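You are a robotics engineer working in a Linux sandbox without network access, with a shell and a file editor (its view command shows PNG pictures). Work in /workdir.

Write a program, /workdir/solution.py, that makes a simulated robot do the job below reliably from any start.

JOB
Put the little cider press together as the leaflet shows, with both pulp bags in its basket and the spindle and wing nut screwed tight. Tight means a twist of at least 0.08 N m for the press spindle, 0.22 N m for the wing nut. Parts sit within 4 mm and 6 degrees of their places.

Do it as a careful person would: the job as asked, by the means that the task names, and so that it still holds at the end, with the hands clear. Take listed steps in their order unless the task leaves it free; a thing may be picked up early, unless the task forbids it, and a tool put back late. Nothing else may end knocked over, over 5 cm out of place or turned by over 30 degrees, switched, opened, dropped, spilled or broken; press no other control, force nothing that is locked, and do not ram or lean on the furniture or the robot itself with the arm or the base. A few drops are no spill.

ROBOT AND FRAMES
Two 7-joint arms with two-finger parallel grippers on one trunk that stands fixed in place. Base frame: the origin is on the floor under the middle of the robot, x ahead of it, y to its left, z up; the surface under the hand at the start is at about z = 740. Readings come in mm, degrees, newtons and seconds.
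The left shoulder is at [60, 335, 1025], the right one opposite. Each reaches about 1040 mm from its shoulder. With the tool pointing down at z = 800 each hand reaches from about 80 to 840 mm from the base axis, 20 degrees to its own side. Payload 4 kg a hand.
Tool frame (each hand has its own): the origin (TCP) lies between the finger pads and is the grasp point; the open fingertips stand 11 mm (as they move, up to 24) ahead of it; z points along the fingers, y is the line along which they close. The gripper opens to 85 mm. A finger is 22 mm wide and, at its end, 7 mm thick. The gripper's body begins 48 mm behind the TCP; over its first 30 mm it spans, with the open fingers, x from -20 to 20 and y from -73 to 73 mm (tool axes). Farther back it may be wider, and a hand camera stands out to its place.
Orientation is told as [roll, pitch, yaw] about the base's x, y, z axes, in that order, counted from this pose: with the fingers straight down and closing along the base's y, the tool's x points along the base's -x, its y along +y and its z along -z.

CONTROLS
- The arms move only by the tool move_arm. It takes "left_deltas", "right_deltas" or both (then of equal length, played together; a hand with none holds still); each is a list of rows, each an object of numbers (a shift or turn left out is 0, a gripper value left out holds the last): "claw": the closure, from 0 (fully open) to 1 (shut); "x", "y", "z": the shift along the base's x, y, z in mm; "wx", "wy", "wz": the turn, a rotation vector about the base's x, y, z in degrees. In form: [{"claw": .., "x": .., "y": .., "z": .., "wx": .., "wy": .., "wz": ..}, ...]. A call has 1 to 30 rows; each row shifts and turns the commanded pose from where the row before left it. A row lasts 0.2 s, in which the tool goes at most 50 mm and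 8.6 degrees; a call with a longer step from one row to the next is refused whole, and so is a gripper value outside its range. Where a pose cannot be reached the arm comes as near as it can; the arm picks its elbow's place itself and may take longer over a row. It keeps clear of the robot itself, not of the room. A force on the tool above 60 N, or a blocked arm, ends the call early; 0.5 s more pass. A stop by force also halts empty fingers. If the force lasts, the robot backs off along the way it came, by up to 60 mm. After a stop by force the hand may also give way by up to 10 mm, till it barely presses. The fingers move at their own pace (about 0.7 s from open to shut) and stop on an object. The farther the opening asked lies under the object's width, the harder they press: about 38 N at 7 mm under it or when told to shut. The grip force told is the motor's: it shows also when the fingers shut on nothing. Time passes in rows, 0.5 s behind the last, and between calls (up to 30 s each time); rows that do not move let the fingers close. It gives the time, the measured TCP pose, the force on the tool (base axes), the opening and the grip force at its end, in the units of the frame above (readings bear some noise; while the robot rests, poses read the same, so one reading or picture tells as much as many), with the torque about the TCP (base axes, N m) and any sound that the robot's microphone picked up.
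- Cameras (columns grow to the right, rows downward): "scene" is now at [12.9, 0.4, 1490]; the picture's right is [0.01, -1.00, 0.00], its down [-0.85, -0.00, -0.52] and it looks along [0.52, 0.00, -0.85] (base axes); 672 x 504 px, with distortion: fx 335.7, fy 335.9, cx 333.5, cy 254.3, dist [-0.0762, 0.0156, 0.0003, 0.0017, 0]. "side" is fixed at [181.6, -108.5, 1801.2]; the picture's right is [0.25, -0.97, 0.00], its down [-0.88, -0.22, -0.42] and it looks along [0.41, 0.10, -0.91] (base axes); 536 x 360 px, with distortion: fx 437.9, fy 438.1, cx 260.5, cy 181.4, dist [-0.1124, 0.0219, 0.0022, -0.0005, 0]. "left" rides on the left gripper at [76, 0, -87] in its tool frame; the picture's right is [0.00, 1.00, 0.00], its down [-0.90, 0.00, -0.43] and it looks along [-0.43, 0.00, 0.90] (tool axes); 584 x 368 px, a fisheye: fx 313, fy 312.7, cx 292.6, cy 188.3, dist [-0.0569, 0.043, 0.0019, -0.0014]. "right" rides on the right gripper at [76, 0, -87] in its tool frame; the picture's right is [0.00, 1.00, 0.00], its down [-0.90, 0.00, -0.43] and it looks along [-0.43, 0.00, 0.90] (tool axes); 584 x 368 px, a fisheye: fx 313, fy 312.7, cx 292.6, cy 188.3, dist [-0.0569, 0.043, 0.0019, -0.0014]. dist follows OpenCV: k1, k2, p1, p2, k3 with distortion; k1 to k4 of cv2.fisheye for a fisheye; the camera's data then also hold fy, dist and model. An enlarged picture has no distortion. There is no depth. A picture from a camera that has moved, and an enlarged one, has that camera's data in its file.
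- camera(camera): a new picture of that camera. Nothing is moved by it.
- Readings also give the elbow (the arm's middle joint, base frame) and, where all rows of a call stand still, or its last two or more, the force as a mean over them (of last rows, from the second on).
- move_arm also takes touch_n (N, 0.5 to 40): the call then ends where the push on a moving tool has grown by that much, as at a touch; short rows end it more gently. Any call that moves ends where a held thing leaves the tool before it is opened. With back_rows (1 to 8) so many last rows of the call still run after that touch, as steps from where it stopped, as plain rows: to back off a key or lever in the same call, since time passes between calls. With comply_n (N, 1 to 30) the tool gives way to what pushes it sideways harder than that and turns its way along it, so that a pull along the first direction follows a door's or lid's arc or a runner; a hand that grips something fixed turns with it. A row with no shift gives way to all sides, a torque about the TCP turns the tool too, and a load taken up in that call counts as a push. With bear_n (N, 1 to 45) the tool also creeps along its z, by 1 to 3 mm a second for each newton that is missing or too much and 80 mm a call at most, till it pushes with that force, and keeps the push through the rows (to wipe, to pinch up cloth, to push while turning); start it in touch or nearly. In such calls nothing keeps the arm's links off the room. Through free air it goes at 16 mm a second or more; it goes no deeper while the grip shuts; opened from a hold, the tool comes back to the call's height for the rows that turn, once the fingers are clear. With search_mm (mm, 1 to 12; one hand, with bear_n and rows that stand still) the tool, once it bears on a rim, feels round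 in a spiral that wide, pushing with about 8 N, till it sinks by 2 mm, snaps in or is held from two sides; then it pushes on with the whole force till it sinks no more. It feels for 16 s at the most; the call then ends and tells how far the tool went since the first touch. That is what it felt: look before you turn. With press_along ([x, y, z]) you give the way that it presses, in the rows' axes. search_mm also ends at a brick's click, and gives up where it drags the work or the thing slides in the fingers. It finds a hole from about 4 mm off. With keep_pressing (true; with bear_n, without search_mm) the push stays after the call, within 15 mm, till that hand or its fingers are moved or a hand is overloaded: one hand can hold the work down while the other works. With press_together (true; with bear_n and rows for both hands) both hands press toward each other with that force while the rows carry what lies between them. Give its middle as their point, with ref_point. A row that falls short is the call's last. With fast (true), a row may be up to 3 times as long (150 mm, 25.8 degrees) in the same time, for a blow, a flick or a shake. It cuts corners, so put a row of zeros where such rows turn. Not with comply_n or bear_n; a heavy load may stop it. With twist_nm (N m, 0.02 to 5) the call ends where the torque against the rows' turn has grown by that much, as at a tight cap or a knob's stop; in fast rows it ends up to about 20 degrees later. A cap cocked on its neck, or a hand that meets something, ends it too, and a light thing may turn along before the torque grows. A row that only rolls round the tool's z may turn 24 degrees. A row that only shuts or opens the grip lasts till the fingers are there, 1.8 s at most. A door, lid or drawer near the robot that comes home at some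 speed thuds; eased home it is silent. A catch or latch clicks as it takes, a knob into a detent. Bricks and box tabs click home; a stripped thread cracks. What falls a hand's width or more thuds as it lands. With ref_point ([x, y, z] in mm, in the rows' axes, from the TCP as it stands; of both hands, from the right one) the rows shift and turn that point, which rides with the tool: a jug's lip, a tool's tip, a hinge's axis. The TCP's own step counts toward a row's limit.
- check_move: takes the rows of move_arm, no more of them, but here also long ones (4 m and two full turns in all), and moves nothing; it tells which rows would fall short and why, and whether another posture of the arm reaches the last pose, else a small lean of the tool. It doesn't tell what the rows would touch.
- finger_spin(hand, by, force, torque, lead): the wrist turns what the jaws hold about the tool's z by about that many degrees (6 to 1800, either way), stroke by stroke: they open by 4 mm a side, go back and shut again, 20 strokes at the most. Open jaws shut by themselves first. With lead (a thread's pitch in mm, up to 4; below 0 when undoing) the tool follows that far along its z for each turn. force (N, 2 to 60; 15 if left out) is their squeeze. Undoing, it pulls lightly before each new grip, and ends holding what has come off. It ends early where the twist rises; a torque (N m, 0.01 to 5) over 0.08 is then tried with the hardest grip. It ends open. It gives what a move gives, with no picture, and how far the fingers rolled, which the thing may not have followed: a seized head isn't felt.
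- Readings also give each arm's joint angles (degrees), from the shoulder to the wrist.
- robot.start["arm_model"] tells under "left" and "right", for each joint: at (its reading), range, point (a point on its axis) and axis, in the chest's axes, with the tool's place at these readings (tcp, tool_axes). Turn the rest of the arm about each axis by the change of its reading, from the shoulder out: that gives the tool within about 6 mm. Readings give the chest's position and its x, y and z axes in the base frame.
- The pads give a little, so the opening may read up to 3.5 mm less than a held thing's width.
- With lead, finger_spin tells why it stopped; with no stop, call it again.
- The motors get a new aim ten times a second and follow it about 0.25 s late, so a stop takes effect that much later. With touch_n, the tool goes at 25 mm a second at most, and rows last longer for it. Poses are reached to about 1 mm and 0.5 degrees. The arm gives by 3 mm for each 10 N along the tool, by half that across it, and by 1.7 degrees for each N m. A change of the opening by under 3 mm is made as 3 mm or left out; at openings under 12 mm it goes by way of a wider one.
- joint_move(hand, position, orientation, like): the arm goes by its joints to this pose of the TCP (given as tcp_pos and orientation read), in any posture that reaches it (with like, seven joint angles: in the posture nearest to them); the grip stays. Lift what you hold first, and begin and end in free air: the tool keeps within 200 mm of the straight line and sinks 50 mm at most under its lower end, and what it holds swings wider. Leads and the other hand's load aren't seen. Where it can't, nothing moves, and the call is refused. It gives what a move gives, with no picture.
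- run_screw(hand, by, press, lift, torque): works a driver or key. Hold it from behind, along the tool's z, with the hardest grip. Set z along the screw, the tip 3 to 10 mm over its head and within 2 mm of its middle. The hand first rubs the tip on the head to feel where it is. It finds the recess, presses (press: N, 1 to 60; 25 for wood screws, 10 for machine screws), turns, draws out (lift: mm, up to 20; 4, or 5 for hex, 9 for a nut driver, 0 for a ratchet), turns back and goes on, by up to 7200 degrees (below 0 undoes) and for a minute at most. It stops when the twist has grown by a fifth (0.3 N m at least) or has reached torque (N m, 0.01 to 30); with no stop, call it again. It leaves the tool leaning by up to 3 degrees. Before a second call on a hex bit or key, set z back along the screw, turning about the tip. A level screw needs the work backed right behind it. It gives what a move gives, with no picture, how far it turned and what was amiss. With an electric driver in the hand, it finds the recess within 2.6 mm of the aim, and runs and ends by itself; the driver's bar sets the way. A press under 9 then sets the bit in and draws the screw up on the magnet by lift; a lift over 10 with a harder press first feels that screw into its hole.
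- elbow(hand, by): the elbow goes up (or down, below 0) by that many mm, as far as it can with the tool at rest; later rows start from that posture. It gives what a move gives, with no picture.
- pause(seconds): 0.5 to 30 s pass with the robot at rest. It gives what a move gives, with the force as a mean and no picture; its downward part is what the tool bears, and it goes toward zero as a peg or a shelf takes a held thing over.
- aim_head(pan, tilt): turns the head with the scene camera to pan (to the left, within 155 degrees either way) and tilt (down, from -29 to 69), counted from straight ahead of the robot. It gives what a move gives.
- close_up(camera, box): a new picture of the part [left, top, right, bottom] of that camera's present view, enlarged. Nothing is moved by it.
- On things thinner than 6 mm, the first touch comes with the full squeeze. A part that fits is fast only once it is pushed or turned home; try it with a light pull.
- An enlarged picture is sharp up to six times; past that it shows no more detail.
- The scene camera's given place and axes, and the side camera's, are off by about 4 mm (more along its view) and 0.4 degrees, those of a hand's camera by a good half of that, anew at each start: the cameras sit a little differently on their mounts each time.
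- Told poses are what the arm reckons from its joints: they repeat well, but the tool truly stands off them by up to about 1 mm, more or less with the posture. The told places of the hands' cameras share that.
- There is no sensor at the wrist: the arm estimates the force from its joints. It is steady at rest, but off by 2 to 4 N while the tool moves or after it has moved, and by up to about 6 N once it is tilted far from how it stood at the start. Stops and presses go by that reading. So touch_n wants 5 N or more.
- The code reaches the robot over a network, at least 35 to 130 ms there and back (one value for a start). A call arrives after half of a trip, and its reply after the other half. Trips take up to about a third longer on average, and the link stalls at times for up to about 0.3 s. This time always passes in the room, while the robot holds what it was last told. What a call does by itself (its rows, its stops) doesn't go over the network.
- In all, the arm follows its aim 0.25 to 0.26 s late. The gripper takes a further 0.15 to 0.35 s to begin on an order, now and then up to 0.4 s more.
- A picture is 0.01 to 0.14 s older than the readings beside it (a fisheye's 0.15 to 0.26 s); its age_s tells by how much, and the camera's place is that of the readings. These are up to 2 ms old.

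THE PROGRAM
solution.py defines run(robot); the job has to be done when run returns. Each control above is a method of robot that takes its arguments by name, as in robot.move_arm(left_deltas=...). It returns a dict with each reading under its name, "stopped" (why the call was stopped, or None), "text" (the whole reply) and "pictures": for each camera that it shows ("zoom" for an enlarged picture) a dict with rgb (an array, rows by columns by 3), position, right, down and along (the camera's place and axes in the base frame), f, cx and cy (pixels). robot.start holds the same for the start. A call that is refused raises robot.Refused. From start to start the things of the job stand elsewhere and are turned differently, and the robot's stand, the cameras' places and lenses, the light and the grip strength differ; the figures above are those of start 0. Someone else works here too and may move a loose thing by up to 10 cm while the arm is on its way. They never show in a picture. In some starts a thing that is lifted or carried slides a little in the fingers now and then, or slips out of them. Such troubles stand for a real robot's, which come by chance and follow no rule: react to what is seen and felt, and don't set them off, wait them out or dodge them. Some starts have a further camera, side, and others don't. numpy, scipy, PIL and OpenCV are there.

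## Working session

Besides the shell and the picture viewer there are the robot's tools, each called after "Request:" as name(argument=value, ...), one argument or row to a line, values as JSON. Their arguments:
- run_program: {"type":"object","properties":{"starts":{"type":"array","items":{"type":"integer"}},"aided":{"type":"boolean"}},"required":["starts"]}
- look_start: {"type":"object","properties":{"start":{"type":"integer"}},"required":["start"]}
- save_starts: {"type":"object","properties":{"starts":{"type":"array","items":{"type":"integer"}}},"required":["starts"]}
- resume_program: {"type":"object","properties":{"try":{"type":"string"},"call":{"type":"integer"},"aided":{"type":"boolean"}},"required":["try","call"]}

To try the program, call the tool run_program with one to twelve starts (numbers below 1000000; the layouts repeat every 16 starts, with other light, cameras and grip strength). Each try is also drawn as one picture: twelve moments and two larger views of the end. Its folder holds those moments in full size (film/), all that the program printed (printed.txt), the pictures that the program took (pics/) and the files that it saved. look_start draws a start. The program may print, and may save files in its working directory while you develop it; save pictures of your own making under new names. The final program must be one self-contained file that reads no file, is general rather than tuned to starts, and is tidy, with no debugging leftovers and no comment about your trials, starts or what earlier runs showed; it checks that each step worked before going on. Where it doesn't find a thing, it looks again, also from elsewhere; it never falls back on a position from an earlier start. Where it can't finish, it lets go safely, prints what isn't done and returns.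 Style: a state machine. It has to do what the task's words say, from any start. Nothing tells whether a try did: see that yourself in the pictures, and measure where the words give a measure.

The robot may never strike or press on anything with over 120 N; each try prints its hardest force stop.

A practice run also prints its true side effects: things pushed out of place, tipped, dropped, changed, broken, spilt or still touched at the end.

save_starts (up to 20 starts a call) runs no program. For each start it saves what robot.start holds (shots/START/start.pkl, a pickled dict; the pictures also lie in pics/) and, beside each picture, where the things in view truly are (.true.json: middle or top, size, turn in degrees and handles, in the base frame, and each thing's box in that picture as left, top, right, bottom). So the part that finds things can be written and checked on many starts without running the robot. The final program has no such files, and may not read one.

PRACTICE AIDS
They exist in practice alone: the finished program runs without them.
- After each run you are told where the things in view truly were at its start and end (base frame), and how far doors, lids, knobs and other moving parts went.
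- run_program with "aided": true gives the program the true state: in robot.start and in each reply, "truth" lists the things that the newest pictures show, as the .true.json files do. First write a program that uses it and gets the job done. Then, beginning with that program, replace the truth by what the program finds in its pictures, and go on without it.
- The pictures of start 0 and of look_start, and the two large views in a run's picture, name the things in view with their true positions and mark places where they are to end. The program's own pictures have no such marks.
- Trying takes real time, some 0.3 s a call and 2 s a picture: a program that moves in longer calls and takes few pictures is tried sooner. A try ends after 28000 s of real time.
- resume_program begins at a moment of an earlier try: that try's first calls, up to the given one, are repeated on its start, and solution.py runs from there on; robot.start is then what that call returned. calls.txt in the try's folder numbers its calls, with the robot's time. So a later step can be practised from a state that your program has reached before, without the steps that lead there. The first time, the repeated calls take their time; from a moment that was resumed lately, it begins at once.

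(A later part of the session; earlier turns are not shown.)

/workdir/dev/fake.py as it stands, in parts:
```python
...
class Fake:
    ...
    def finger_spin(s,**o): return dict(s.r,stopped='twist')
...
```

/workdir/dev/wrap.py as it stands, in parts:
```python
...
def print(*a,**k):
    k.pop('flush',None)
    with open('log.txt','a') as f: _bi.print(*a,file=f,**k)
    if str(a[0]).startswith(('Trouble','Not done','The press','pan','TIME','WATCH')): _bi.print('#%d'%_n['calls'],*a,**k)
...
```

Request:
run_program(
  starts=[104,105,106,107,108,109,110,111,112,113,114,115],
)

```text
start 104: the program ran to its end; ended at 1561 s after 882 calls; force stops 0; side effects: none; picture: runs/039_start104/film.png
truly, at the start (base frame, mm): cider press pan middle [585.0, 92.0, 767.0], turned -16.0 degrees; oak stave middle [466.0, 435.0, 805.0], turned -90.0 degrees; oak stave middle [466.0, 385.0, 805.0], turned -90.0 degrees; oak stave middle [466.0, 335.0, 805.0], turned -90.0 degrees; oak stave middle [466.0, 285.0, 805.0], turned -90.0 degrees; oak stave middle [521.0, 435.0, 805.0], turned -90.0 degrees; oak stave middle [521.0, 385.0, 805.0], turned -90.0 degrees; oak stave middle [521.0, 335.0, 805.0], turned -90.0 degrees; oak stave middle [521.0, 285.0, 805.0], turned -90.0 degrees; basket hoop middle [712.0, 432.0, 749.0], turned -67.0 degrees; pulp bag middle [547.0, -92.0, 792.0], turned 107.0 degrees; half round board middle [609.0, -274.0, 753.0], turned -80.0 degrees; pressing block middle [564.0, -185.0, 752.0], turned -55.0 degrees; pulp bag middle [463.0, -268.0, 792.0], turned -55.0 degrees; half round board middle [471.0, -170.0, 753.0], turned -90.0 degrees; pressing block middle [450.0, -392.0, 752.0], turned -169.0 degrees
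truly, at the end (base frame, mm): cider press pan middle [585.0, 92.0, 767.0], turned -16.0 degrees; oak stave middle [632.0, 70.0, 835.0], turned -128.0 degrees; oak stave middle [534.0, 97.0, 835.0], turned -83.0 degrees; oak stave middle [582.0, 158.0, 835.0], turned -173.0 degrees; oak stave middle [595.0, 49.0, 835.0], turned -173.0 degrees; oak stave middle [643.0, 111.0, 835.0], turned -83.0 degrees; oak stave middle [545.0, 137.0, 835.0], turned -128.0 degrees; oak stave middle [555.0, 60.0, 835.0], turned -38.0 degrees; oak stave middle [622.0, 147.0, 835.0], turned -38.0 degrees; basket hoop middle [588.0, 104.0, 887.0], turned -82.0 degrees; pulp bag middle [613.0, 98.0, 828.0], turned -17.0 degrees; half round board middle [564.0, 111.0, 893.0], turned 164.0 degrees; pressing block middle [594.0, 124.0, 904.0], turned -15.0 degrees; pulp bag middle [564.0, 110.0, 828.0], turned 165.0 degrees; half round board middle [612.0, 97.0, 893.0], turned -15.0 degrees; pressing block middle [583.0, 82.0, 904.0], turned 165.0 degrees
The press is put together.

start 105: the program ran to its end; ended at 800 s after 381 calls; force stops 0; side effects: cp spindle is still touched; picture: runs/039_start105/film.png
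truly, at the start (base frame, mm): cider press pan middle [622.0, 63.0, 767.0], turned -12.0 degrees; oak stave middle [466.0, 385.0, 805.0], turned -90.0 degrees; oak stave middle [466.0, 335.0, 805.0], turned -90.0 degrees; oak stave middle [466.0, 285.0, 805.0], turned -90.0 degrees; oak stave middle [466.0, 235.0, 805.0], turned -90.0 degrees; oak stave middle [521.0, 385.0, 805.0], turned -90.0 degrees; oak stave middle [521.0, 335.0, 805.0], turned -90.0 degrees; oak stave middle [521.0, 285.0, 805.0], turned -90.0 degrees; oak stave middle [521.0, 235.0, 805.0], turned -90.0 degrees; basket hoop middle [684.0, 411.0, 749.0], turned 56.0 degrees; pulp bag middle [647.0, -216.0, 792.0], turned 115.0 degrees; half round board middle [427.0, -193.0, 753.0], turned 180.0 degrees; pressing block middle [741.0, -234.0, 752.0], turned 160.0 degrees; pulp bag middle [773.0, -71.0, 792.0], turned 2.0 degrees; half round board middle [508.0, -325.0, 753.0], turned -85.0 degrees; pressing block middle [525.0, -210.0, 752.0], turned 30.0 degrees
truly, at the end (base frame, mm): cider press pan middle [622.0, 63.0, 767.0], turned -12.0 degrees; oak stave middle [570.0, 65.0, 835.0], turned -80.0 degrees; oak stave middle [615.0, 129.0, 835.0], turned -170.0 degrees; oak stave middle [634.0, 21.0, 835.0], turned -170.0 degrees; oak stave middle [669.0, 44.0, 835.0], turned -125.0 degrees; oak stave middle [579.0, 106.0, 835.0], turned -125.0 degrees; oak stave middle [593.0, 30.0, 835.0], turned -35.0 degrees; oak stave middle [655.0, 120.0, 835.0], turned -35.0 degrees; oak stave middle [678.0, 84.0, 835.0], turned -80.0 degrees; basket hoop middle [624.0, 75.0, 888.0], turned 43.0 degrees; pulp bag middle [647.0, -216.0, 792.0], turned 115.0 degrees; half round board middle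 [427.0, -193.0, 753.0], turned 180.0 degrees; pressing block middle [741.0, -234.0, 752.0], turned 160.0 degrees; pulp bag middle [773.0, -71.0, 792.0], turned 2.0 degrees; half round board middle [508.0, -325.0, 753.0], turned -85.0 degrees; pressing block middle [525.0, -210.0, 752.0], turned 30.0 degrees
Trouble while the robot screws the spindle tight: the spindle does not get tight.
Trouble while the robot takes the part: the left hand is held back.
Trouble while the robot looks over the table: the left hand touched something on its way.
Trouble while the robot looks over the table: the left hand has no free way.
Trouble while the robot looks over the table: the left hand has no free way.
Trouble while the robot looks over the table: the left hand has no free way.
Trouble while the robot gets clear after trouble: the spindle has left the fingers.
Trouble while the robot takes the part: the left hand is held back.
Trouble while the robot looks over the table: the left hand touched something on its way.
Trouble while the robot lets go safely: the left hand touched something on its way.
Not done: spindle, pulp bag, pulp bag, board, board, block, block, washer, wing nut.
Trouble while the robot takes the hands away: the left hand has no free way.

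start 106: the program ran to its end; ended at 1431 s after 810 calls; force stops 0; side effects: none; picture: runs/039_start106/film.png
truly, at the start (base frame, mm): cider press pan middle [494.0, 161.0, 767.0], turned 79.0 degrees; oak stave middle [416.0, 485.0, 805.0], turned -90.0 degrees; oak stave middle [416.0, 435.0, 805.0], turned -90.0 degrees; oak stave middle [416.0, 385.0, 805.0], turned -90.0 degrees; oak stave middle [416.0, 335.0, 805.0], turned -90.0 degrees; oak stave middle [471.0, 485.0, 805.0], turned -90.0 degrees; oak stave middle [471.0, 435.0, 805.0], turned -90.0 degrees; oak stave middle [471.0, 385.0, 805.0], turned -90.0 degrees; oak stave middle [471.0, 335.0, 805.0], turned -90.0 degrees; basket hoop middle [655.0, 489.0, 749.0], turned -127.0 degrees; pulp bag middle [687.0, 25.0, 792.0], turned 6.0 degrees; half round board middle [573.0, -92.0, 753.0], turned 43.0 degrees; pressing block middle [447.0, -205.0, 752.0], turned 74.0 degrees; pulp bag middle [335.0, -112.0, 792.0], turned 158.0 degrees; half round board middle [728.0, -145.0, 753.0], turned -160.0 degrees; pressing block middle [432.0, -44.0, 752.0], turned 2.0 degrees
truly, at the end (base frame, mm): cider press pan middle [494.0, 161.0, 767.0], turned 79.0 degrees; oak stave middle [528.0, 133.0, 835.0], turned -123.0 degrees; oak stave middle [429.0, 152.0, 835.0], turned -79.0 degrees; oak stave middle [471.0, 217.0, 835.0], turned -169.0 degrees; oak stave middle [493.0, 109.0, 835.0], turned -169.0 degrees; oak stave middle [536.0, 174.0, 835.0], turned -79.0 degrees; oak stave middle [436.0, 193.0, 835.0], turned -124.0 degrees; oak stave middle [452.0, 117.0, 835.0], turned -34.0 degrees; oak stave middle [513.0, 209.0, 835.0], turned -34.0 degrees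; basket hoop middle [481.0, 164.0, 887.0], turned -139.0 degrees; pulp bag middle [487.0, 187.0, 828.0], turned 79.0 degrees; half round board middle [478.0, 139.0, 893.0], turned -101.0 degrees; pressing block middle [503.0, 159.0, 904.0], turned 79.0 degrees; pulp bag middle [477.0, 139.0, 828.0], turned -101.0 degrees; half round board middle [488.0, 189.0, 893.0], turned 79.0 degrees; pressing block middle [461.0, 168.0, 904.0], turned 79.0 degrees
Trouble while the robot sets the part down within the builder's reach: the board has left the fingers.
The press is put together.

start 107: the program ran to its end; ended at 1551 s after 876 calls; force stops 0; side effects: none; picture: runs/039_start107/film.png
truly, at the start (base frame, mm): cider press pan middle [610.0, 199.0, 767.0], turned 114.0 degrees; oak stave middle [516.0, 535.0, 805.0], turned -90.0 degrees; oak stave middle [516.0, 485.0, 805.0], turned -90.0 degrees; oak stave middle [516.0, 435.0, 805.0], turned -90.0 degrees; oak stave middle [516.0, 385.0, 805.0], turned -90.0 degrees; oak stave middle [571.0, 535.0, 805.0], turned -90.0 degrees; oak stave middle [571.0, 485.0, 805.0], turned -90.0 degrees; oak stave middle [571.0, 435.0, 805.0], turned -90.0 degrees; oak stave middle [571.0, 385.0, 805.0], turned -90.0 degrees; basket hoop middle [735.0, 487.0, 749.0], turned -167.0 degrees; pulp bag middle [799.0, 138.0, 792.0], turned -145.0 degrees; half round board middle [471.0, -2.0, 753.0], turned 152.0 degrees; pressing block middle [465.0, -162.0, 752.0], turned 30.0 degrees; pulp bag middle [576.0, -37.0, 792.0], turned -117.0 degrees; half round board middle [511.0, -298.0, 753.0], turned -54.0 degrees; pressing block middle [709.0, -231.0, 752.0], turned 84.0 degrees
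truly, at the end (base frame, mm): cider press pan middle [610.0, 199.0, 767.0], turned 114.0 degrees; oak stave middle [637.0, 234.0, 835.0], turned -43.0 degrees; oak stave middle [597.0, 248.0, 835.0], turned -178.0 degrees; oak stave middle [544.0, 192.0, 835.0], turned -88.0 degrees; oak stave middle [639.0, 156.0, 835.0], turned -133.0 degrees; oak stave middle [601.0, 139.0, 835.0], turned -178.0 degrees; oak stave middle [562.0, 154.0, 835.0], turned -43.0 degrees; oak stave middle [559.0, 231.0, 835.0], turned -132.0 degrees; oak stave middle [654.0, 196.0, 835.0], turned -88.0 degrees; basket hoop middle [600.0, 194.0, 887.0], turned 159.0 degrees; pulp bag middle [586.0, 215.0, 828.0], turned 116.0 degrees; half round board middle [609.0, 170.0, 893.0], turned -65.0 degrees; pressing block middle [619.0, 203.0, 904.0], turned 115.0 degrees; pulp bag middle [610.0, 172.0, 828.0], turned -58.0 degrees; half round board middle [588.0, 217.0, 893.0], turned 114.0 degrees; pressing block middle [580.0, 185.0, 904.0], turned 114.0 degrees
Trouble while the robot sets the part down within the builder's reach: the washer has left the fingers.
The press is put together.

start 108: the program ran to its end; ended at 1414 s after 785 calls; force stops 0; side effects: none; picture: runs/039_start108/film.png
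truly, at the start (base frame, mm): cider press pan middle [468.0, 181.0, 767.0], turned 71.0 degrees; oak stave middle [416.0, 535.0, 805.0], turned -90.0 degrees; oak stave middle [416.0, 485.0, 805.0], turned -90.0 degrees; oak stave middle [416.0, 435.0, 805.0], turned -90.0 degrees; oak stave middle [416.0, 385.0, 805.0], turned -90.0 degrees; oak stave middle [471.0, 535.0, 805.0], turned -90.0 degrees; oak stave middle [471.0, 485.0, 805.0], turned -90.0 degrees; oak stave middle [471.0, 435.0, 805.0], turned -90.0 degrees; oak stave middle [471.0, 385.0, 805.0], turned -90.0 degrees; basket hoop middle [628.0, 512.0, 749.0], turned 108.0 degrees; pulp bag middle [656.0, 49.0, 792.0], turned -151.0 degrees; half round board middle [512.0, -16.0, 753.0], turned 40.0 degrees; pressing block middle [693.0, -104.0, 752.0], turned -75.0 degrees; pulp bag middle [398.0, -17.0, 792.0], turned -9.0 degrees; half round board middle [663.0, 204.0, 753.0], turned 143.0 degrees; pressing block middle [510.0, -150.0, 752.0], turned -42.0 degrees
truly, at the end (base frame, mm): cider press pan middle [468.0, 180.0, 767.0], turned 71.0 degrees; oak stave middle [498.0, 148.0, 835.0], turned -132.0 degrees; oak stave middle [401.0, 181.0, 835.0], turned -87.0 degrees; oak stave middle [453.0, 239.0, 835.0], turned -176.0 degrees; oak stave middle [493.0, 225.0, 835.0], turned -41.0 degrees; oak stave middle [511.0, 187.0, 835.0], turned -87.0 degrees; oak stave middle [416.0, 220.0, 835.0], turned -132.0 degrees; oak stave middle [420.0, 142.0, 835.0], turned -41.0 degrees; oak stave middle [459.0, 129.0, 835.0], turned -177.0 degrees; basket hoop middle [457.0, 184.0, 888.0], turned 85.0 degrees; pulp bag middle [446.0, 161.0, 828.0], turned -109.0 degrees; half round board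 middle [464.0, 207.0, 894.0], turned 71.0 degrees; pressing block middle [435.0, 191.0, 904.0], turned -108.0 degrees; pulp bag middle [466.0, 207.0, 828.0], turned 70.0 degrees; half round board middle [447.0, 159.0, 894.0], turned -109.0 degrees; pressing block middle [476.0, 177.0, 904.0], turned -108.0 degrees
The press is put together.

start 109: the program ran to its end; ended at 1690 s after 941 calls; force stops 0; side effects: none; picture: runs/039_start109/film.png
truly, at the start (base frame, mm): cider press pan middle [568.0, 43.0, 767.0], turned -89.0 degrees; oak stave middle [465.0, 385.0, 805.0], turned -90.0 degrees; oak stave middle [465.0, 335.0, 805.0], turned -90.0 degrees; oak stave middle [465.0, 285.0, 805.0], turned -90.0 degrees; oak stave middle [465.0, 235.0, 805.0], turned -90.0 degrees; oak stave middle [520.0, 385.0, 805.0], turned -90.0 degrees; oak stave middle [520.0, 335.0, 805.0], turned -90.0 degrees; oak stave middle [520.0, 285.0, 805.0], turned -90.0 degrees; oak stave middle [520.0, 235.0, 805.0], turned -90.0 degrees; basket hoop middle [679.0, 418.0, 749.0], turned 20.0 degrees; pulp bag middle [560.0, -149.0, 792.0], turned 156.0 degrees; half round board middle [420.0, -23.0, 753.0], turned -180.0 degrees; pressing block middle [490.0, -121.0, 752.0], turned -106.0 degrees; pulp bag middle [641.0, -229.0, 792.0], turned 179.0 degrees; half round board middle [402.0, 96.0, 753.0], turned 175.0 degrees; pressing block middle [738.0, -293.0, 752.0], turned -33.0 degrees
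truly, at the end (base frame, mm): cider press pan middle [568.0, 43.0, 767.0], turned -89.0 degrees; oak stave middle [630.0, 66.0, 835.0], turned -66.0 degrees; oak stave middle [529.0, 63.0, 835.0], turned -111.0 degrees; oak stave middle [600.0, 94.0, 835.0], turned -21.0 degrees; oak stave middle [631.0, 23.0, 835.0], turned -111.0 degrees; oak stave middle [561.0, -8.0, 835.0], turned -21.0 degrees; oak stave middle [558.0, 94.0, 835.0], turned -156.0 degrees; oak stave middle [530.0, 21.0, 835.0], turned -66.0 degrees; oak stave middle [602.0, -7.0, 835.0], turned -156.0 degrees; basket hoop middle [580.0, 44.0, 887.0], turned -11.0 degrees; pulp bag middle [580.0, 18.0, 828.0], turned -89.0 degrees; half round board middle [580.0, 18.0, 893.0], turned -89.0 degrees; pressing block middle [602.0, 43.0, 904.0], turned -89.0 degrees; pulp bag middle [579.0, 68.0, 828.0], turned 92.0 degrees; half round board middle [580.0, 68.0, 893.0], turned 91.0 degrees; pressing block middle [558.0, 42.0, 904.0], turned 91.0 degrees
Trouble while the robot takes the part: the hoop is not where it was seen.
Trouble while the robot puts the part into its seat: the block has left the fingers.
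Trouble while the robot puts the part into its seat: the block has left the fingers.
Trouble while the robot puts the part into its seat: the wing nut has left the fingers.
The press is put together.

start 110: the program ran to its end; ended at 1726 s after 937 calls; force stops 0; side effects: none; picture: runs/039_start110/film.png
truly, at the start (base frame, mm): cider press pan middle [596.0, 66.0, 767.0], turned -83.0 degrees; oak stave middle [516.0, 385.0, 805.0], turned -90.0 degrees; oak stave middle [516.0, 335.0, 805.0], turned -90.0 degrees; oak stave middle [516.0, 285.0, 805.0], turned -90.0 degrees; oak stave middle [516.0, 235.0, 805.0], turned -90.0 degrees; oak stave middle [571.0, 385.0, 805.0], turned -90.0 degrees; oak stave middle [571.0, 335.0, 805.0], turned -90.0 degrees; oak stave middle [571.0, 285.0, 805.0], turned -90.0 degrees; oak stave middle [571.0, 235.0, 805.0], turned -90.0 degrees; basket hoop middle [757.0, 449.0, 749.0], turned 97.0 degrees; pulp bag middle [794.0, 40.0, 792.0], turned 32.0 degrees; half round board middle [541.0, -124.0, 753.0], turned -69.0 degrees; pressing block middle [797.0, -162.0, 752.0], turned 17.0 degrees; pulp bag middle [736.0, -299.0, 792.0], turned -18.0 degrees; half round board middle [582.0, -223.0, 753.0], turned -94.0 degrees; pressing block middle [742.0, -66.0, 752.0], turned -88.0 degrees
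truly, at the end (base frame, mm): cider press pan middle [596.0, 66.0, 767.0], turned -83.0 degrees; oak stave middle [656.0, 95.0, 835.0], turned -60.0 degrees; oak stave middle [555.0, 82.0, 835.0], turned -105.0 degrees; oak stave middle [623.0, 120.0, 835.0], turned -16.0 degrees; oak stave middle [661.0, 53.0, 835.0], turned -105.0 degrees; oak stave middle [594.0, 15.0, 835.0], turned 165.0 degrees; oak stave middle [581.0, 115.0, 835.0], turned -150.0 degrees; oak stave middle [561.0, 40.0, 835.0], turned -60.0 degrees; oak stave middle [635.0, 20.0, 835.0], turned -150.0 degrees; basket hoop middle [607.0, 67.0, 887.0], turned 105.0 degrees; pulp bag middle [606.0, 94.0, 828.0], turned 95.0 degrees; half round board middle [611.0, 43.0, 893.0], turned -83.0 degrees; pressing block middle [629.0, 70.0, 904.0], turned 97.0 degrees; pulp bag middle [613.0, 43.0, 828.0], turned -83.0 degrees; half round board middle [605.0, 92.0, 893.0], turned 97.0 degrees; pressing block middle [586.0, 65.0, 904.0], turned -83.0 degrees
Trouble while the robot sets the part down within the builder's reach: the washer has left the fingers.
Trouble while the robot takes the part: the wing nut has left the fingers.
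The press is put together.

start 111: the program ran to its end; ended at 1632 s after 927 calls; force stops 0; side effects: none; picture: runs/039_start111/film.png
truly, at the start (base frame, mm): cider press pan middle [496.0, 189.0, 767.0], turned -1.0 degrees; oak stave middle [466.0, 485.0, 805.0], turned -90.0 degrees; oak stave middle [466.0, 435.0, 805.0], turned -90.0 degrees; oak stave middle [466.0, 385.0, 805.0], turned -90.0 degrees; oak stave middle [466.0, 335.0, 805.0], turned -90.0 degrees; oak stave middle [521.0, 485.0, 805.0], turned -90.0 degrees; oak stave middle [521.0, 435.0, 805.0], turned -90.0 degrees; oak stave middle [521.0, 385.0, 805.0], turned -90.0 degrees; oak stave middle [521.0, 335.0, 805.0], turned -90.0 degrees; basket hoop middle [671.0, 477.0, 749.0], turned 26.0 degrees; pulp bag middle [653.0, -107.0, 792.0], turned 166.0 degrees; half round board middle [699.0, 138.0, 753.0], turned 83.0 degrees; pressing block middle [587.0, -198.0, 752.0], turned 121.0 degrees; pulp bag middle [453.0, -183.0, 792.0], turned -147.0 degrees; half round board middle [644.0, -310.0, 753.0], turned -106.0 degrees; pressing block middle [553.0, 14.0, 752.0], turned -25.0 degrees
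truly, at the end (base frame, mm): cider press pan middle [496.0, 189.0, 767.0], turned -1.0 degrees; oak stave middle [547.0, 179.0, 835.0], turned -113.0 degrees; oak stave middle [445.0, 181.0, 835.0], turned -68.0 degrees; oak stave middle [476.0, 252.0, 835.0], turned -158.0 degrees; oak stave middle [518.0, 251.0, 835.0], turned -23.0 degrees; oak stave middle [547.0, 221.0, 835.0], turned -69.0 degrees; oak stave middle [446.0, 222.0, 835.0], turned -113.0 degrees; oak stave middle [475.0, 150.0, 835.0], turned -23.0 degrees; oak stave middle [516.0, 150.0, 835.0], turned -158.0 degrees; basket hoop middle [495.0, 201.0, 887.0], turned -6.0 degrees; pulp bag middle [472.0, 201.0, 828.0], turned -180.0 degrees; half round board middle [520.0, 199.0, 893.0], turned -1.0 degrees; pressing block middle [497.0, 223.0, 904.0], turned -1.0 degrees; pulp bag middle [521.0, 200.0, 828.0], turned 0.0 degrees; half round board middle [471.0, 201.0, 893.0], turned 179.0 degrees; pressing block middle [496.0, 179.0, 904.0], turned -1.0 degrees
Trouble while the robot puts the part into its seat: the board has left the fingers.
Trouble while the robot takes the part: the fingers did not get the block.
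Trouble while the robot puts the part into its seat: the block has left the fingers.
The press is put together.

start 112: the program ran to its end; ended at 1630 s after 902 calls; force stops 0; side effects: none; picture: runs/039_start112/film.png
truly, at the start (base frame, mm): cider press pan middle [533.0, -9.0, 767.0], turned -172.0 degrees; oak stave middle [466.0, 335.0, 805.0], turned -90.0 degrees; oak stave middle [466.0, 285.0, 805.0], turned -90.0 degrees; oak stave middle [466.0, 235.0, 805.0], turned -90.0 degrees; oak stave middle [466.0, 185.0, 805.0], turned -90.0 degrees; oak stave middle [521.0, 335.0, 805.0], turned -90.0 degrees; oak stave middle [521.0, 285.0, 805.0], turned -90.0 degrees; oak stave middle [521.0, 235.0, 805.0], turned -90.0 degrees; oak stave middle [521.0, 185.0, 805.0], turned -90.0 degrees; basket hoop middle [703.0, 282.0, 749.0], turned 2.0 degrees; pulp bag middle [735.0, -206.0, 792.0], turned -134.0 degrees; half round board middle [675.0, -489.0, 753.0], turned -102.0 degrees; pressing block middle [785.0, -353.0, 752.0], turned 101.0 degrees; pulp bag middle [732.0, -28.0, 792.0], turned -151.0 degrees; half round board middle [452.0, -209.0, 753.0], turned -155.0 degrees; pressing block middle [600.0, -198.0, 752.0], turned 102.0 degrees
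truly, at the end (base frame, mm): cider press pan middle [533.0, -9.0, 767.0], turned -172.0 degrees; oak stave middle [481.0, -7.0, 835.0], turned -104.0 degrees; oak stave middle [548.0, 33.0, 835.0], turned 166.0 degrees; oak stave middle [582.0, 8.0, 835.0], turned -59.0 degrees; oak stave middle [588.0, -34.0, 835.0], turned -105.0 degrees; oak stave middle [507.0, 27.0, 835.0], turned -150.0 degrees; oak stave middle [488.0, -49.0, 835.0], turned -59.0 degrees; oak stave middle [522.0, -74.0, 835.0], turned 166.0 degrees; oak stave middle [563.0, -68.0, 835.0], turned -149.0 degrees; basket hoop middle [535.0, -21.0, 887.0], turned -18.0 degrees; pulp bag middle [561.0, -20.0, 828.0], turned 5.0 degrees; half round board middle [509.0, -25.0, 893.0], turned -172.0 degrees; pressing block middle [532.0, 0.0, 904.0], turned 8.0 degrees; pulp bag middle [508.0, -25.0, 828.0], turned -171.0 degrees; half round board middle [559.0, -18.0, 893.0], turned 8.0 degrees; pressing block middle [537.0, -42.0, 904.0], turned 8.0 degrees
The press is put together.

start 113: the program ran to its end; ended at 1479 s after 836 calls; force stops 0; side effects: none; picture: runs/039_start113/film.png
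truly, at the start (base frame, mm): cider press pan middle [501.0, 170.0, 767.0], turned -92.0 degrees; oak stave middle [416.0, 485.0, 805.0], turned -90.0 degrees; oak stave middle [416.0, 435.0, 805.0], turned -90.0 degrees; oak stave middle [416.0, 385.0, 805.0], turned -90.0 degrees; oak stave middle [416.0, 335.0, 805.0], turned -90.0 degrees; oak stave middle [471.0, 485.0, 805.0], turned -90.0 degrees; oak stave middle [471.0, 435.0, 805.0], turned -90.0 degrees; oak stave middle [471.0, 385.0, 805.0], turned -90.0 degrees; oak stave middle [471.0, 335.0, 805.0], turned -90.0 degrees; basket hoop middle [658.0, 445.0, 749.0], turned 171.0 degrees; pulp bag middle [662.0, 91.0, 792.0], turned 8.0 degrees; half round board middle [597.0, -298.0, 753.0], turned 49.0 degrees; pressing block middle [448.0, -201.0, 752.0], turned 91.0 degrees; pulp bag middle [638.0, -57.0, 792.0], turned 150.0 degrees; half round board middle [501.0, 17.0, 753.0], turned -79.0 degrees; pressing block middle [402.0, -11.0, 752.0], turned 76.0 degrees
truly, at the end (base frame, mm): cider press pan middle [501.0, 170.0, 767.0], turned -92.0 degrees; oak stave middle [563.0, 148.0, 835.0], turned -114.0 degrees; oak stave middle [462.0, 150.0, 835.0], turned -69.0 degrees; oak stave middle [494.0, 221.0, 835.0], turned -159.0 degrees; oak stave middle [533.0, 119.0, 835.0], turned -159.0 degrees; oak stave middle [564.0, 190.0, 835.0], turned -69.0 degrees; oak stave middle [463.0, 192.0, 835.0], turned -114.0 degrees; oak stave middle [491.0, 120.0, 835.0], turned -24.0 degrees; oak stave middle [536.0, 220.0, 835.0], turned -24.0 degrees; basket hoop middle [512.0, 171.0, 888.0], turned 169.0 degrees; pulp bag middle [511.0, 145.0, 828.0], turned -93.0 degrees; half round board middle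 [513.0, 195.0, 893.0], turned 88.0 degrees; pressing block middle [491.0, 170.0, 904.0], turned 89.0 degrees; pulp bag middle [515.0, 195.0, 828.0], turned 88.0 degrees; half round board middle [513.0, 145.0, 893.0], turned -92.0 degrees; pressing block middle [534.0, 169.0, 904.0], turned 89.0 degrees
Trouble while the robot takes the part: the hoop is not where it was seen.
The press is put together.

start 114: the program ran to its end; ended at 1700 s after 931 calls; force stops 0; side effects: none; picture: runs/039_start114/film.png
truly, at the start (base frame, mm): cider press pan middle [701.0, 79.0, 767.0], turned 82.0 degrees; oak stave middle [516.0, 385.0, 805.0], turned -90.0 degrees; oak stave middle [516.0, 335.0, 805.0], turned -90.0 degrees; oak stave middle [516.0, 285.0, 805.0], turned -90.0 degrees; oak stave middle [516.0, 235.0, 805.0], turned -90.0 degrees; oak stave middle [571.0, 385.0, 805.0], turned -90.0 degrees; oak stave middle [571.0, 335.0, 805.0], turned -90.0 degrees; oak stave middle [571.0, 285.0, 805.0], turned -90.0 degrees; oak stave middle [571.0, 235.0, 805.0], turned -90.0 degrees; basket hoop middle [695.0, 393.0, 749.0], turned -97.0 degrees; pulp bag middle [834.0, -113.0, 792.0], turned 175.0 degrees; half round board middle [721.0, -110.0, 753.0], turned -72.0 degrees; pressing block middle [715.0, -342.0, 752.0], turned 45.0 degrees; pulp bag middle [704.0, -425.0, 792.0], turned -73.0 degrees; half round board middle [530.0, -320.0, 753.0], turned 65.0 degrees; pressing block middle [639.0, -182.0, 752.0], turned 84.0 degrees
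truly, at the end (base frame, mm): cider press pan middle [659.0, 99.0, 767.0], turned 83.0 degrees; oak stave middle [594.0, 85.0, 835.0], turned -74.0 degrees; oak stave middle [633.0, 153.0, 835.0], turned -164.0 degrees; oak stave middle [662.0, 47.0, 835.0], turned -164.0 degrees; oak stave middle [695.0, 73.0, 835.0], turned -120.0 degrees; oak stave middle [599.0, 127.0, 835.0], turned -120.0 degrees; oak stave middle [621.0, 52.0, 835.0], turned -29.0 degrees; oak stave middle [674.0, 148.0, 835.0], turned -30.0 degrees; oak stave middle [700.0, 115.0, 835.0], turned -74.0 degrees; basket hoop middle [647.0, 100.0, 887.0], turned -106.0 degrees; pulp bag middle [645.0, 75.0, 828.0], turned -96.0 degrees; half round board middle [651.0, 123.0, 893.0], turned 83.0 degrees; pressing block middle [669.0, 97.0, 904.0], turned 83.0 degrees; pulp bag middle [651.0, 125.0, 828.0], turned 84.0 degrees; half round board middle [646.0, 76.0, 893.0], turned -98.0 degrees; pressing block middle [627.0, 102.0, 904.0], turned 83.0 degrees
Trouble while the robot sets the part down within the builder's reach: the pulp bag has left the fingers.
The press is put together.

start 115: the program ran to its end; ended at 1659 s after 933 calls; force stops 0; side effects: none; picture: runs/039_start115/film.png
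truly, at the start (base frame, mm): cider press pan middle [501.0, 101.0, 767.0], turned 165.0 degrees; oak stave middle [416.0, 435.0, 805.0], turned -90.0 degrees; oak stave middle [416.0, 385.0, 805.0], turned -90.0 degrees; oak stave middle [416.0, 335.0, 805.0], turned -90.0 degrees; oak stave middle [416.0, 285.0, 805.0], turned -90.0 degrees; oak stave middle [471.0, 435.0, 805.0], turned -90.0 degrees; oak stave middle [471.0, 385.0, 805.0], turned -90.0 degrees; oak stave middle [471.0, 335.0, 805.0], turned -90.0 degrees; oak stave middle [471.0, 285.0, 805.0], turned -90.0 degrees; basket hoop middle [626.0, 478.0, 749.0], turned 7.0 degrees; pulp bag middle [783.0, -140.0, 792.0], turned 146.0 degrees; half round board middle [421.0, -377.0, 753.0], turned 80.0 degrees; pressing block middle [693.0, -288.0, 752.0], turned 68.0 degrees; pulp bag middle [649.0, -117.0, 792.0], turned -29.0 degrees; half round board middle [470.0, -273.0, 753.0], turned -135.0 degrees; pressing block middle [598.0, -300.0, 752.0], turned -55.0 degrees
truly, at the end (base frame, mm): cider press pan middle [501.0, 101.0, 767.0], turned 165.0 degrees; oak stave middle [542.0, 57.0, 835.0], turned -127.0 degrees; oak stave middle [443.0, 83.0, 835.0], turned -82.0 degrees; oak stave middle [465.0, 46.0, 835.0], turned -37.0 degrees; oak stave middle [506.0, 36.0, 835.0], turned -172.0 degrees; oak stave middle [552.0, 98.0, 835.0], turned -82.0 degrees; oak stave middle [454.0, 123.0, 835.0], turned -127.0 degrees; oak stave middle [490.0, 144.0, 835.0], turned -172.0 degrees; oak stave middle [531.0, 134.0, 835.0], turned -37.0 degrees; basket hoop middle [498.0, 90.0, 887.0], turned 14.0 degrees; pulp bag middle [474.0, 97.0, 828.0], turned 165.0 degrees; half round board middle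 [474.0, 97.0, 893.0], turned 166.0 degrees; pressing block middle [493.0, 70.0, 904.0], turned -14.0 degrees; pulp bag middle [524.0, 86.0, 828.0], turned -11.0 degrees; half round board middle [522.0, 83.0, 893.0], turned -14.0 degrees; pressing block middle [503.0, 111.0, 904.0], turned -15.0 degrees
Trouble while the robot puts the part into its seat: the pan is not to be made out where it was.
Trouble while the robot puts the part into its seat: the hoop has left the fingers.
The press is put together.
```

```bash
cd /workdir && cp solution.py /tmp/solution_run039.py && ls runs/039_start105 runs/039_start105/film && sed -n 300,381p runs/039_start105/calls.txt | cut -c1-220
```

```text
runs/039_start105:
calls.txt
film
film.png
pics
printed.txt
solution.py

runs/039_start105/film:
00_0s.png
01_26s.png
02_66s.png
03_92s.png
04_134s.png
05_172s.png
06_241s.png
07_300s.png
08_419s.png
09_509s.png
10_757s.png
11_800s.png
300 491.4 s move_arm
301 491.5 s close_up
302 491.7 s close_up
303 492.8 s move_arm
304 493.8 s move_arm
305 494.8 s move_arm
306 495.9 s move_arm
307 499.3 s move_arm
308 500.7 s move_arm
309 503.7 s move_arm
310 505.7 s move_arm
311 507.3 s move_arm
312 509.4 s move_arm
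313 511.0 s move_arm
314 511.1 s close_up
315 512.1 s move_arm
316 512.3 s close_up
317 512.7 s close_up
318 514.8 s move_arm
319 516.0 s move_arm
320 517.0 s move_arm
321 518.0 s move_arm
322 519.7 s move_arm
323 522.2 s move_arm
324 523.2 s move_arm
325 524.2 s move_arm
326 525.5 s move_arm
327 527.1 s move_arm
328 584.5 s finger_spin
329 642.2 s finger_spin
330 708.4 s finger_spin
331 711.4 s move_arm
332 713.4 s move_arm
333 717.9 s move_arm
334 719.1 s aim_head
335 719.2 s camera
336 719.3 s close_up
337 719.5 s close_up
338 719.6 s close_up
339 719.7 s close_up
340 719.8 s close_up
341 720.0 s close_up
342 728.0 s move_arm
343 728.2 s close_up
344 730.6 s move_arm
345 732.4 s move_arm
346 732.5 s close_up
347 733.8 s move_arm
348 734.9 s move_arm
349 738.3 s move_arm
350 739.5 s move_arm
351 743.0 s move_arm
352 746.2 s move_arm
353 748.2 s move_arm
354 750.7 s move_arm
355 752.8 s move_arm
356 755.4 s move_arm
357 757.4 s move_arm
358 759.2 s move_arm
359 761.2 s move_arm
360 765.7 s move_arm
361 766.9 s aim_head
362 767.0 s camera
363 767.1 s close_up
364 767.2 s close_up
365 767.4 s close_up
366 767.5 s close_up
367 767.7 s close_up
368 767.8 s close_up
369 775.9 s move_arm
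370 776.1 s close_up
371 778.8 s move_arm
372 780.6 s move_arm
373 780.7 s close_up
374 782.0 s move_arm
375 785.4 s move_arm
376 786.8 s move_arm
377 790.4 s move_arm
378 793.6 s move_arm
379 795.6 s move_arm
380 798.3 s move_arm
381 799.7 s move_arm
```

View /workdir/runs/039_start105/film.png

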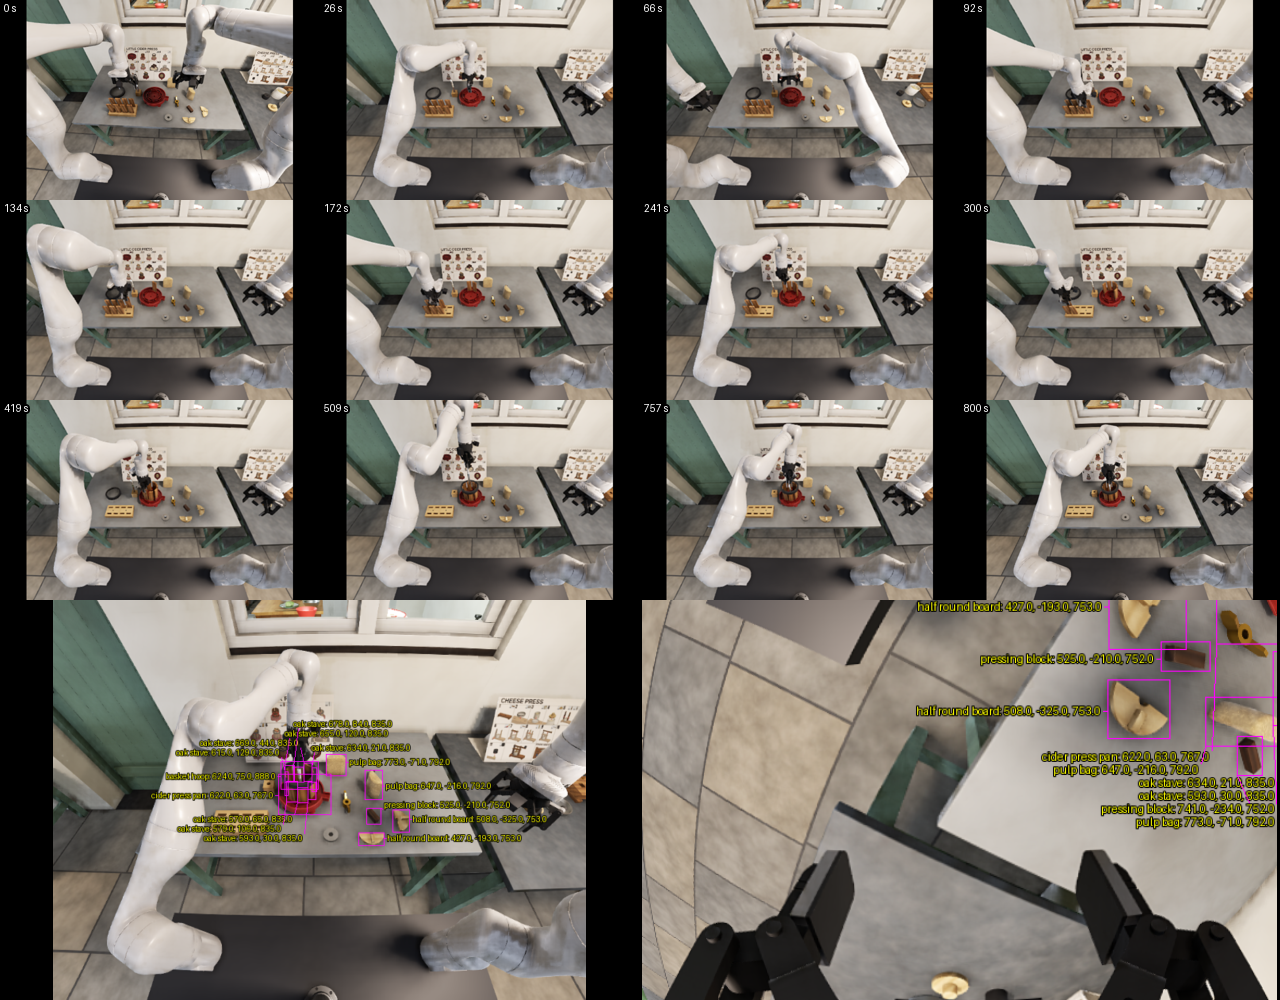

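```bash
cd /workdir && grep -h "finger_spin" runs/03[4-7]_start*/log.txt | cut -c1-330 | head -12; echo; grep -h "finger_spin" runs/0*_start*/log.txt | grep -o "stopped[^|]*" | sed 's/[0-9.-]\+/N/g' | cut -c1-150 | sort | uniq -c | sort -rn | head; cat src/d_arm.py
```

```text
# ---------------------------------------------------------------- the arms

CAMERA = Pose((75.6, 0, -86.5), np.array([[0, 1, 0], [-0.9027, 0, -0.4302], [-0.4302, 0, 0.9027]]).T)
WRIST_TO_TCP = 309.5
UPPER_ARM, FOREARM = 420.8, 314.4
LONGEST_REACH = 724.0


class Trouble(Exception):
    """A step did not go as planned."""


class Lost(Trouble):
    """The held part has left the fingers."""


def finger_prisms(opening):
    """Fingers and palm in the tool's frame."""
    inner, tip = opening / 2, fingertip(opening)
    pieces = [(11, inner, inner + 8, tip - 20, tip), (11, inner, inner + 11, tip - 38, tip - 20),
              (15, inner + 1, inner + 25, tip - 52, tip - 35), (19, 0.5 * inner + 6, 50 + 0.5 * inner, -80, tip - 52)]
    return [Prism(rectangle(-x, x, *sorted((s * y0, s * y1))), z0, z1, 10) for s in (1, -1)
            for x, y0, y1, z0, z1 in pieces] + [Prism(rectangle(-20, 20, -35, 35), -80, -48, 10)]


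@functools.cache
def hand_skin(opening):
    """Points all over fingers, palm, camera and wrist, in the tool's frame."""
    body = [Prism(rectangle(-62, 105, -24, 24), -115, -74), Prism(circle(45, 12), -300, -80),
            Prism(rectangle(0, 86, -47, 47), -166, -134)]
    return np.vstack([skin(finger_prisms(opening), 8), skin(body, 13)])


class Stance:
    """A place of the tool: its TCP, its yaw counted through whole turns, and its lean as a level rotation vector."""

    def __init__(self, p, yaw, lean=(0, 0, 0)):
        self.p, self.yaw, self.lean = np.array(p, float), float(yaw), np.array(lean, float)

    @staticmethod
    def of(pose, near_yaw):
        lean = swing(-UP, pose.R[:, 2])
        yaw = bearing(turn(-lean) @ -pose.R[:, 0])
        return Stance(pose.p, near_yaw + wrap(yaw - near_yaw), lean)

    @property
    def pose(self):
        return Pose(self.p, turn(self.lean) @ turn_z(self.yaw) @ TOOL_DOWN)

    def shifted(self, by):
        return Stance(self.p + by, self.yaw, self.lean)

    def at_height(self, z):
        return self.shifted(UP * (z - self.p[2]))

    def angle_to(self, other):
        return float(np.hypot(other.yaw - self.yaw, norm(other.lean - self.lean)))

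    def toward(self, other, share):
        return Stance(self.p + (other.p - self.p) * share, self.yaw + (other.yaw - self.yaw) * share,
                      self.lean + (other.lean - self.lean) * share)

    def steps(self, other, length, angle):
        count = max(1, int(np.ceil(max(norm(other.p - self.p) / length, self.angle_to(other) / angle))))
        return [self.toward(other, (i + 1) / count) for i in range(count)]


def row_between(a, b):
    step = np.r_[b.p - a.p, turn_vector(b.pose.R @ a.pose.R.T)]
    return dict(zip(("x", "y", "z", "wx", "wy", "wz"), map(float, step)))


class Link:
    """The robot with its latest readings."""

    def __init__(self, robot):
        self.robot, self.readings = robot, dict(robot.start)

    def call(self, name, **arguments):
        try:
            reply = getattr(self.robot, name)(**arguments)
        except self.robot.Refused as refusal:
            raise Trouble(f"{name} was refused: {refusal}") from refusal
        self.readings.update(reply)
        return reply

    def enlarge(self, camera, whole, pixels):
        """An enlarged picture that holds these pixels of the camera's whole present view."""
        low, high = pixels.min(0).clip(0, whole.size - 30), pixels.max(0).clip(30, whole.size)
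        box = np.r_[np.floor(low), np.ceil(np.maximum(high, low + 30))]
        return self.call("close_up", camera=camera, box=[int(b) for b in box])["pictures"]["zoom"]


class Arm:
    def __init__(self, link, name):
        self.link, self.name, self.side = link, name, 1 if name == "left" else -1
        self.shoulder = vec(60, 335 * self.side, 1025)
        self.lens = link.robot.start["pictures"][name]
        self.mount = np.zeros(6)
        self.bias = np.zeros(3)
        self.load = self.grip = self.hold = None
        self.home = Stance((320, 450 * self.side, 1060), 60 * self.side)
        self.goal = self.stance

    def reading(self, name):
        return np.array(self.link.readings[f"{self.name}_{name}"], float)

    @property
    def opening(self):
        return float(self.reading("opening"))

    @property
    def pose(self):
        """The tool's measured pose, as the latest picture's camera data would tell it."""
        axes = Rotation.from_euler("xyz", self.reading("orientation"), degrees=True).as_matrix()
        return Pose(self.reading("tcp_pos") + self.bias, axes @ TOOL_DOWN)

    @property
    def stance(self):
        pose = self.pose
        forearm = bearing(self.wrist(pose) - self.reading("elbow"))
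        return Stance.of(pose, forearm + self.side * (180 - self.reading("joint angles")[6]))

    @staticmethod
    def wrist(pose):
        return pose.p - WRIST_TO_TCP * pose.R[:, 2]

    def roll(self, stance):
        """How far the hand is rolled from the stop of its last joint."""
        return self.side * (stance.yaw - bearing(self.wrist(stance.pose) - self.shoulder))

    def stance_for(self, pose):
        return Stance.of(pose, bearing(self.wrist(pose) - self.shoulder) + 175 * self.side)

    def stretch(self, stance):
        return norm(self.wrist(stance.pose) - self.shoulder)

    def spans(self, spot, spare=0.0):
        """Whether a spot on the table is near enough for the upright hand."""
        return norm(flat(spot - self.shoulder)) < 695 - spare

    def cramped(self, stance):
        """Whether the wrist would come too near the shoulder or bend too far."""
        pose = stance.pose
        span = self.wrist(pose) - self.shoulder
        length = min(norm(span), LONGEST_REACH)
        if length < 260 + 2 * norm(stance.lean):
            return True
        bend = np.degrees(np.arccos((length ** 2 + FOREARM ** 2 - UPPER_ARM ** 2) / (2 * length * FOREARM)))
        forearm = turn(unit(np.cross(UP, span)) * bend) @ span
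        return angle_between(forearm, pose.R[:, 2]) > 112

    def reaches(self, stance, spare=0.0):
        """Whether the arm gets there, with so many mm of stretch and degrees of roll to spare."""
        return (self.stretch(stance) < LONGEST_REACH - spare and 8 + spare < self.roll(stance) < 338 - spare
                and not self.cramped(stance))

    def eased(self, stance, spare=1.0):
        """The stance, brought within reach.

        A cramped hand leans less; a far one leans toward the shoulder, about the fingertips or the load's foot.
        """
        for _ in range(12):
            if norm(stance.lean) < 20 or not self.cramped(stance):
                break
            stance = Stance(stance.p, stance.yaw, 0.93 * stance.lean)
        pivot = stance.pose(self.load.local.p if self.load else vec(0, 0, 22))
        for _ in range(4):
            excess = self.stretch(stance) - (LONGEST_REACH - spare)
            if excess < 0.2:
                break
            axis = unit(np.cross(UP, self.shoulder - pivot))
            angle = np.degrees(excess / norm(self.wrist(stance.pose) - pivot))
            stance = Stance.of(stance.pose.turned_about(pivot, axis * angle), stance.yaw)
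        roll = self.roll(stance)
        return Stance(stance.p, stance.yaw + self.side * (np.clip(roll, 9, 337) - roll), stance.lean)

    def outline(self, opening):
        """Points all over the hand and its load, in the tool's frame."""
        points = hand_skin(round(opening))
        return np.vstack([points, self.load.local(self.load.kind.skin)]) if self.load else points

    def play(self, rows, **options):
        """Sends rows. Gives whether they all ran."""
        for first in range(0, len(rows), 30):
            reply = self.link.call("move_arm", **{f"{self.name}_deltas": rows[first:first + 30]}, **options)
            if reply["stopped"] or options.get("bear_n"):
                self.goal = self.stance
            self.check_load()
            if reply["stopped"]:
                return False
        return True

    def check_load(self):
        if self.load and self.opening < self.grip.width - 4.5:
            raise Lost(f"the {self.load.kind.name} has left the fingers")

    def rows(self, path, pace):
        rows, here = [], self.goal
        for stance in path:
            for step in here.steps(stance, pace, 8.0):
                rows.append(row_between(here, step))
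                here = step
        self.goal = here
        return rows

    def move(self, *path):
        """Goes through free air along the stances."""
        measured = self.stance
        if norm(measured.p - self.goal.p) > 1.5 or measured.angle_to(self.goal) > 0.7:
            self.goal = measured
        if not self.play(self.rows(path, 40) + [{"x": 0.0}]):
            raise Trouble(f"the {self.name} arm was stopped: {self.link.readings['stopped']}")
        if norm(self.pose.p - self.goal.p) > 15 or self.stance.angle_to(self.goal) > 5:
            self.goal = self.stance
            raise Trouble(f"the {self.name} arm fell short")

    def settle(self, stance, within=0.4):
        """Goes to a nearby stance and takes out what the play in the joints leaves."""
        for _ in range(4):
            measured = self.stance
            off = norm(measured.p - stance.p)
            if off < within and measured.angle_to(stance) < 0.35:
                break
            self.goal = measured
            self.play(self.rows([measured.toward(stance, 1 if off > 1.5 else 0.65)], 15) + [{"x": 0.0}])
        self.goal = stance

    def feel(self, *path, force=8.0, pace=4.5):
        """Goes slowly along the stances. Gives whether it got there without a touch."""
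        return self.play(self.rows(path, pace), touch_n=force)

    def bear(self, force, rows=3, **options):
        self.play([{"x": 0.0}] * rows, bear_n=force, **options)

    @staticmethod
    def closure(opening):
        return float(np.interp(opening, [0, 12.4, 25.2, 42.4, 64.3, 85.2], [1, 0.85, 0.7, 0.5, 0.25, 0]))

    def set_opening(self, opening):
        self.play([{"claw": self.closure(opening)}])

    def look(self, points, screens=()):
        """An enlarged picture of the points from the hand's camera."""
        frame = self.pose * CAMERA
        whole = View(dict(self.lens, position=frame.p, right=frame.R[:, 0], down=frame.R[:, 1], along=frame.R[:, 2]))
        view = View(self.link.enlarge(self.name, whole, whole.project(points)), self.mount, screens)
        view.tool = view.told * CAMERA.inverse()
        view.screens.append((finger_prisms(self.opening), view.tool))
        shift = view.tool.p - self.pose.p
        self.bias, self.goal = self.bias + shift, self.goal.shifted(shift)
        return view

    def facing(self, point, distance, roll):
        """The stance in which the camera looks at a point."""
        stance = Stance((0, 0, 0), bearing(point - self.shoulder) + self.side * roll)
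        return self.eased(stance.shifted(point - (stance.pose * CAMERA)(vec(0, 0, distance))))
```

```bash
cd /workdir && cat > solution.py <<'EOF'
def run(robot):
    print("START", robot.start["stopped"], "|", robot.start["text"][:1500])
    for i in range(2):
        r = robot.finger_spin(hand="left", by=720, force=20, torque=0.15, lead=2.0)
        print("SPIN", r["stopped"], "|", r["text"][:1200])
    raise RuntimeError("experiment")
EOF
echo ok
```

```text
ok
```

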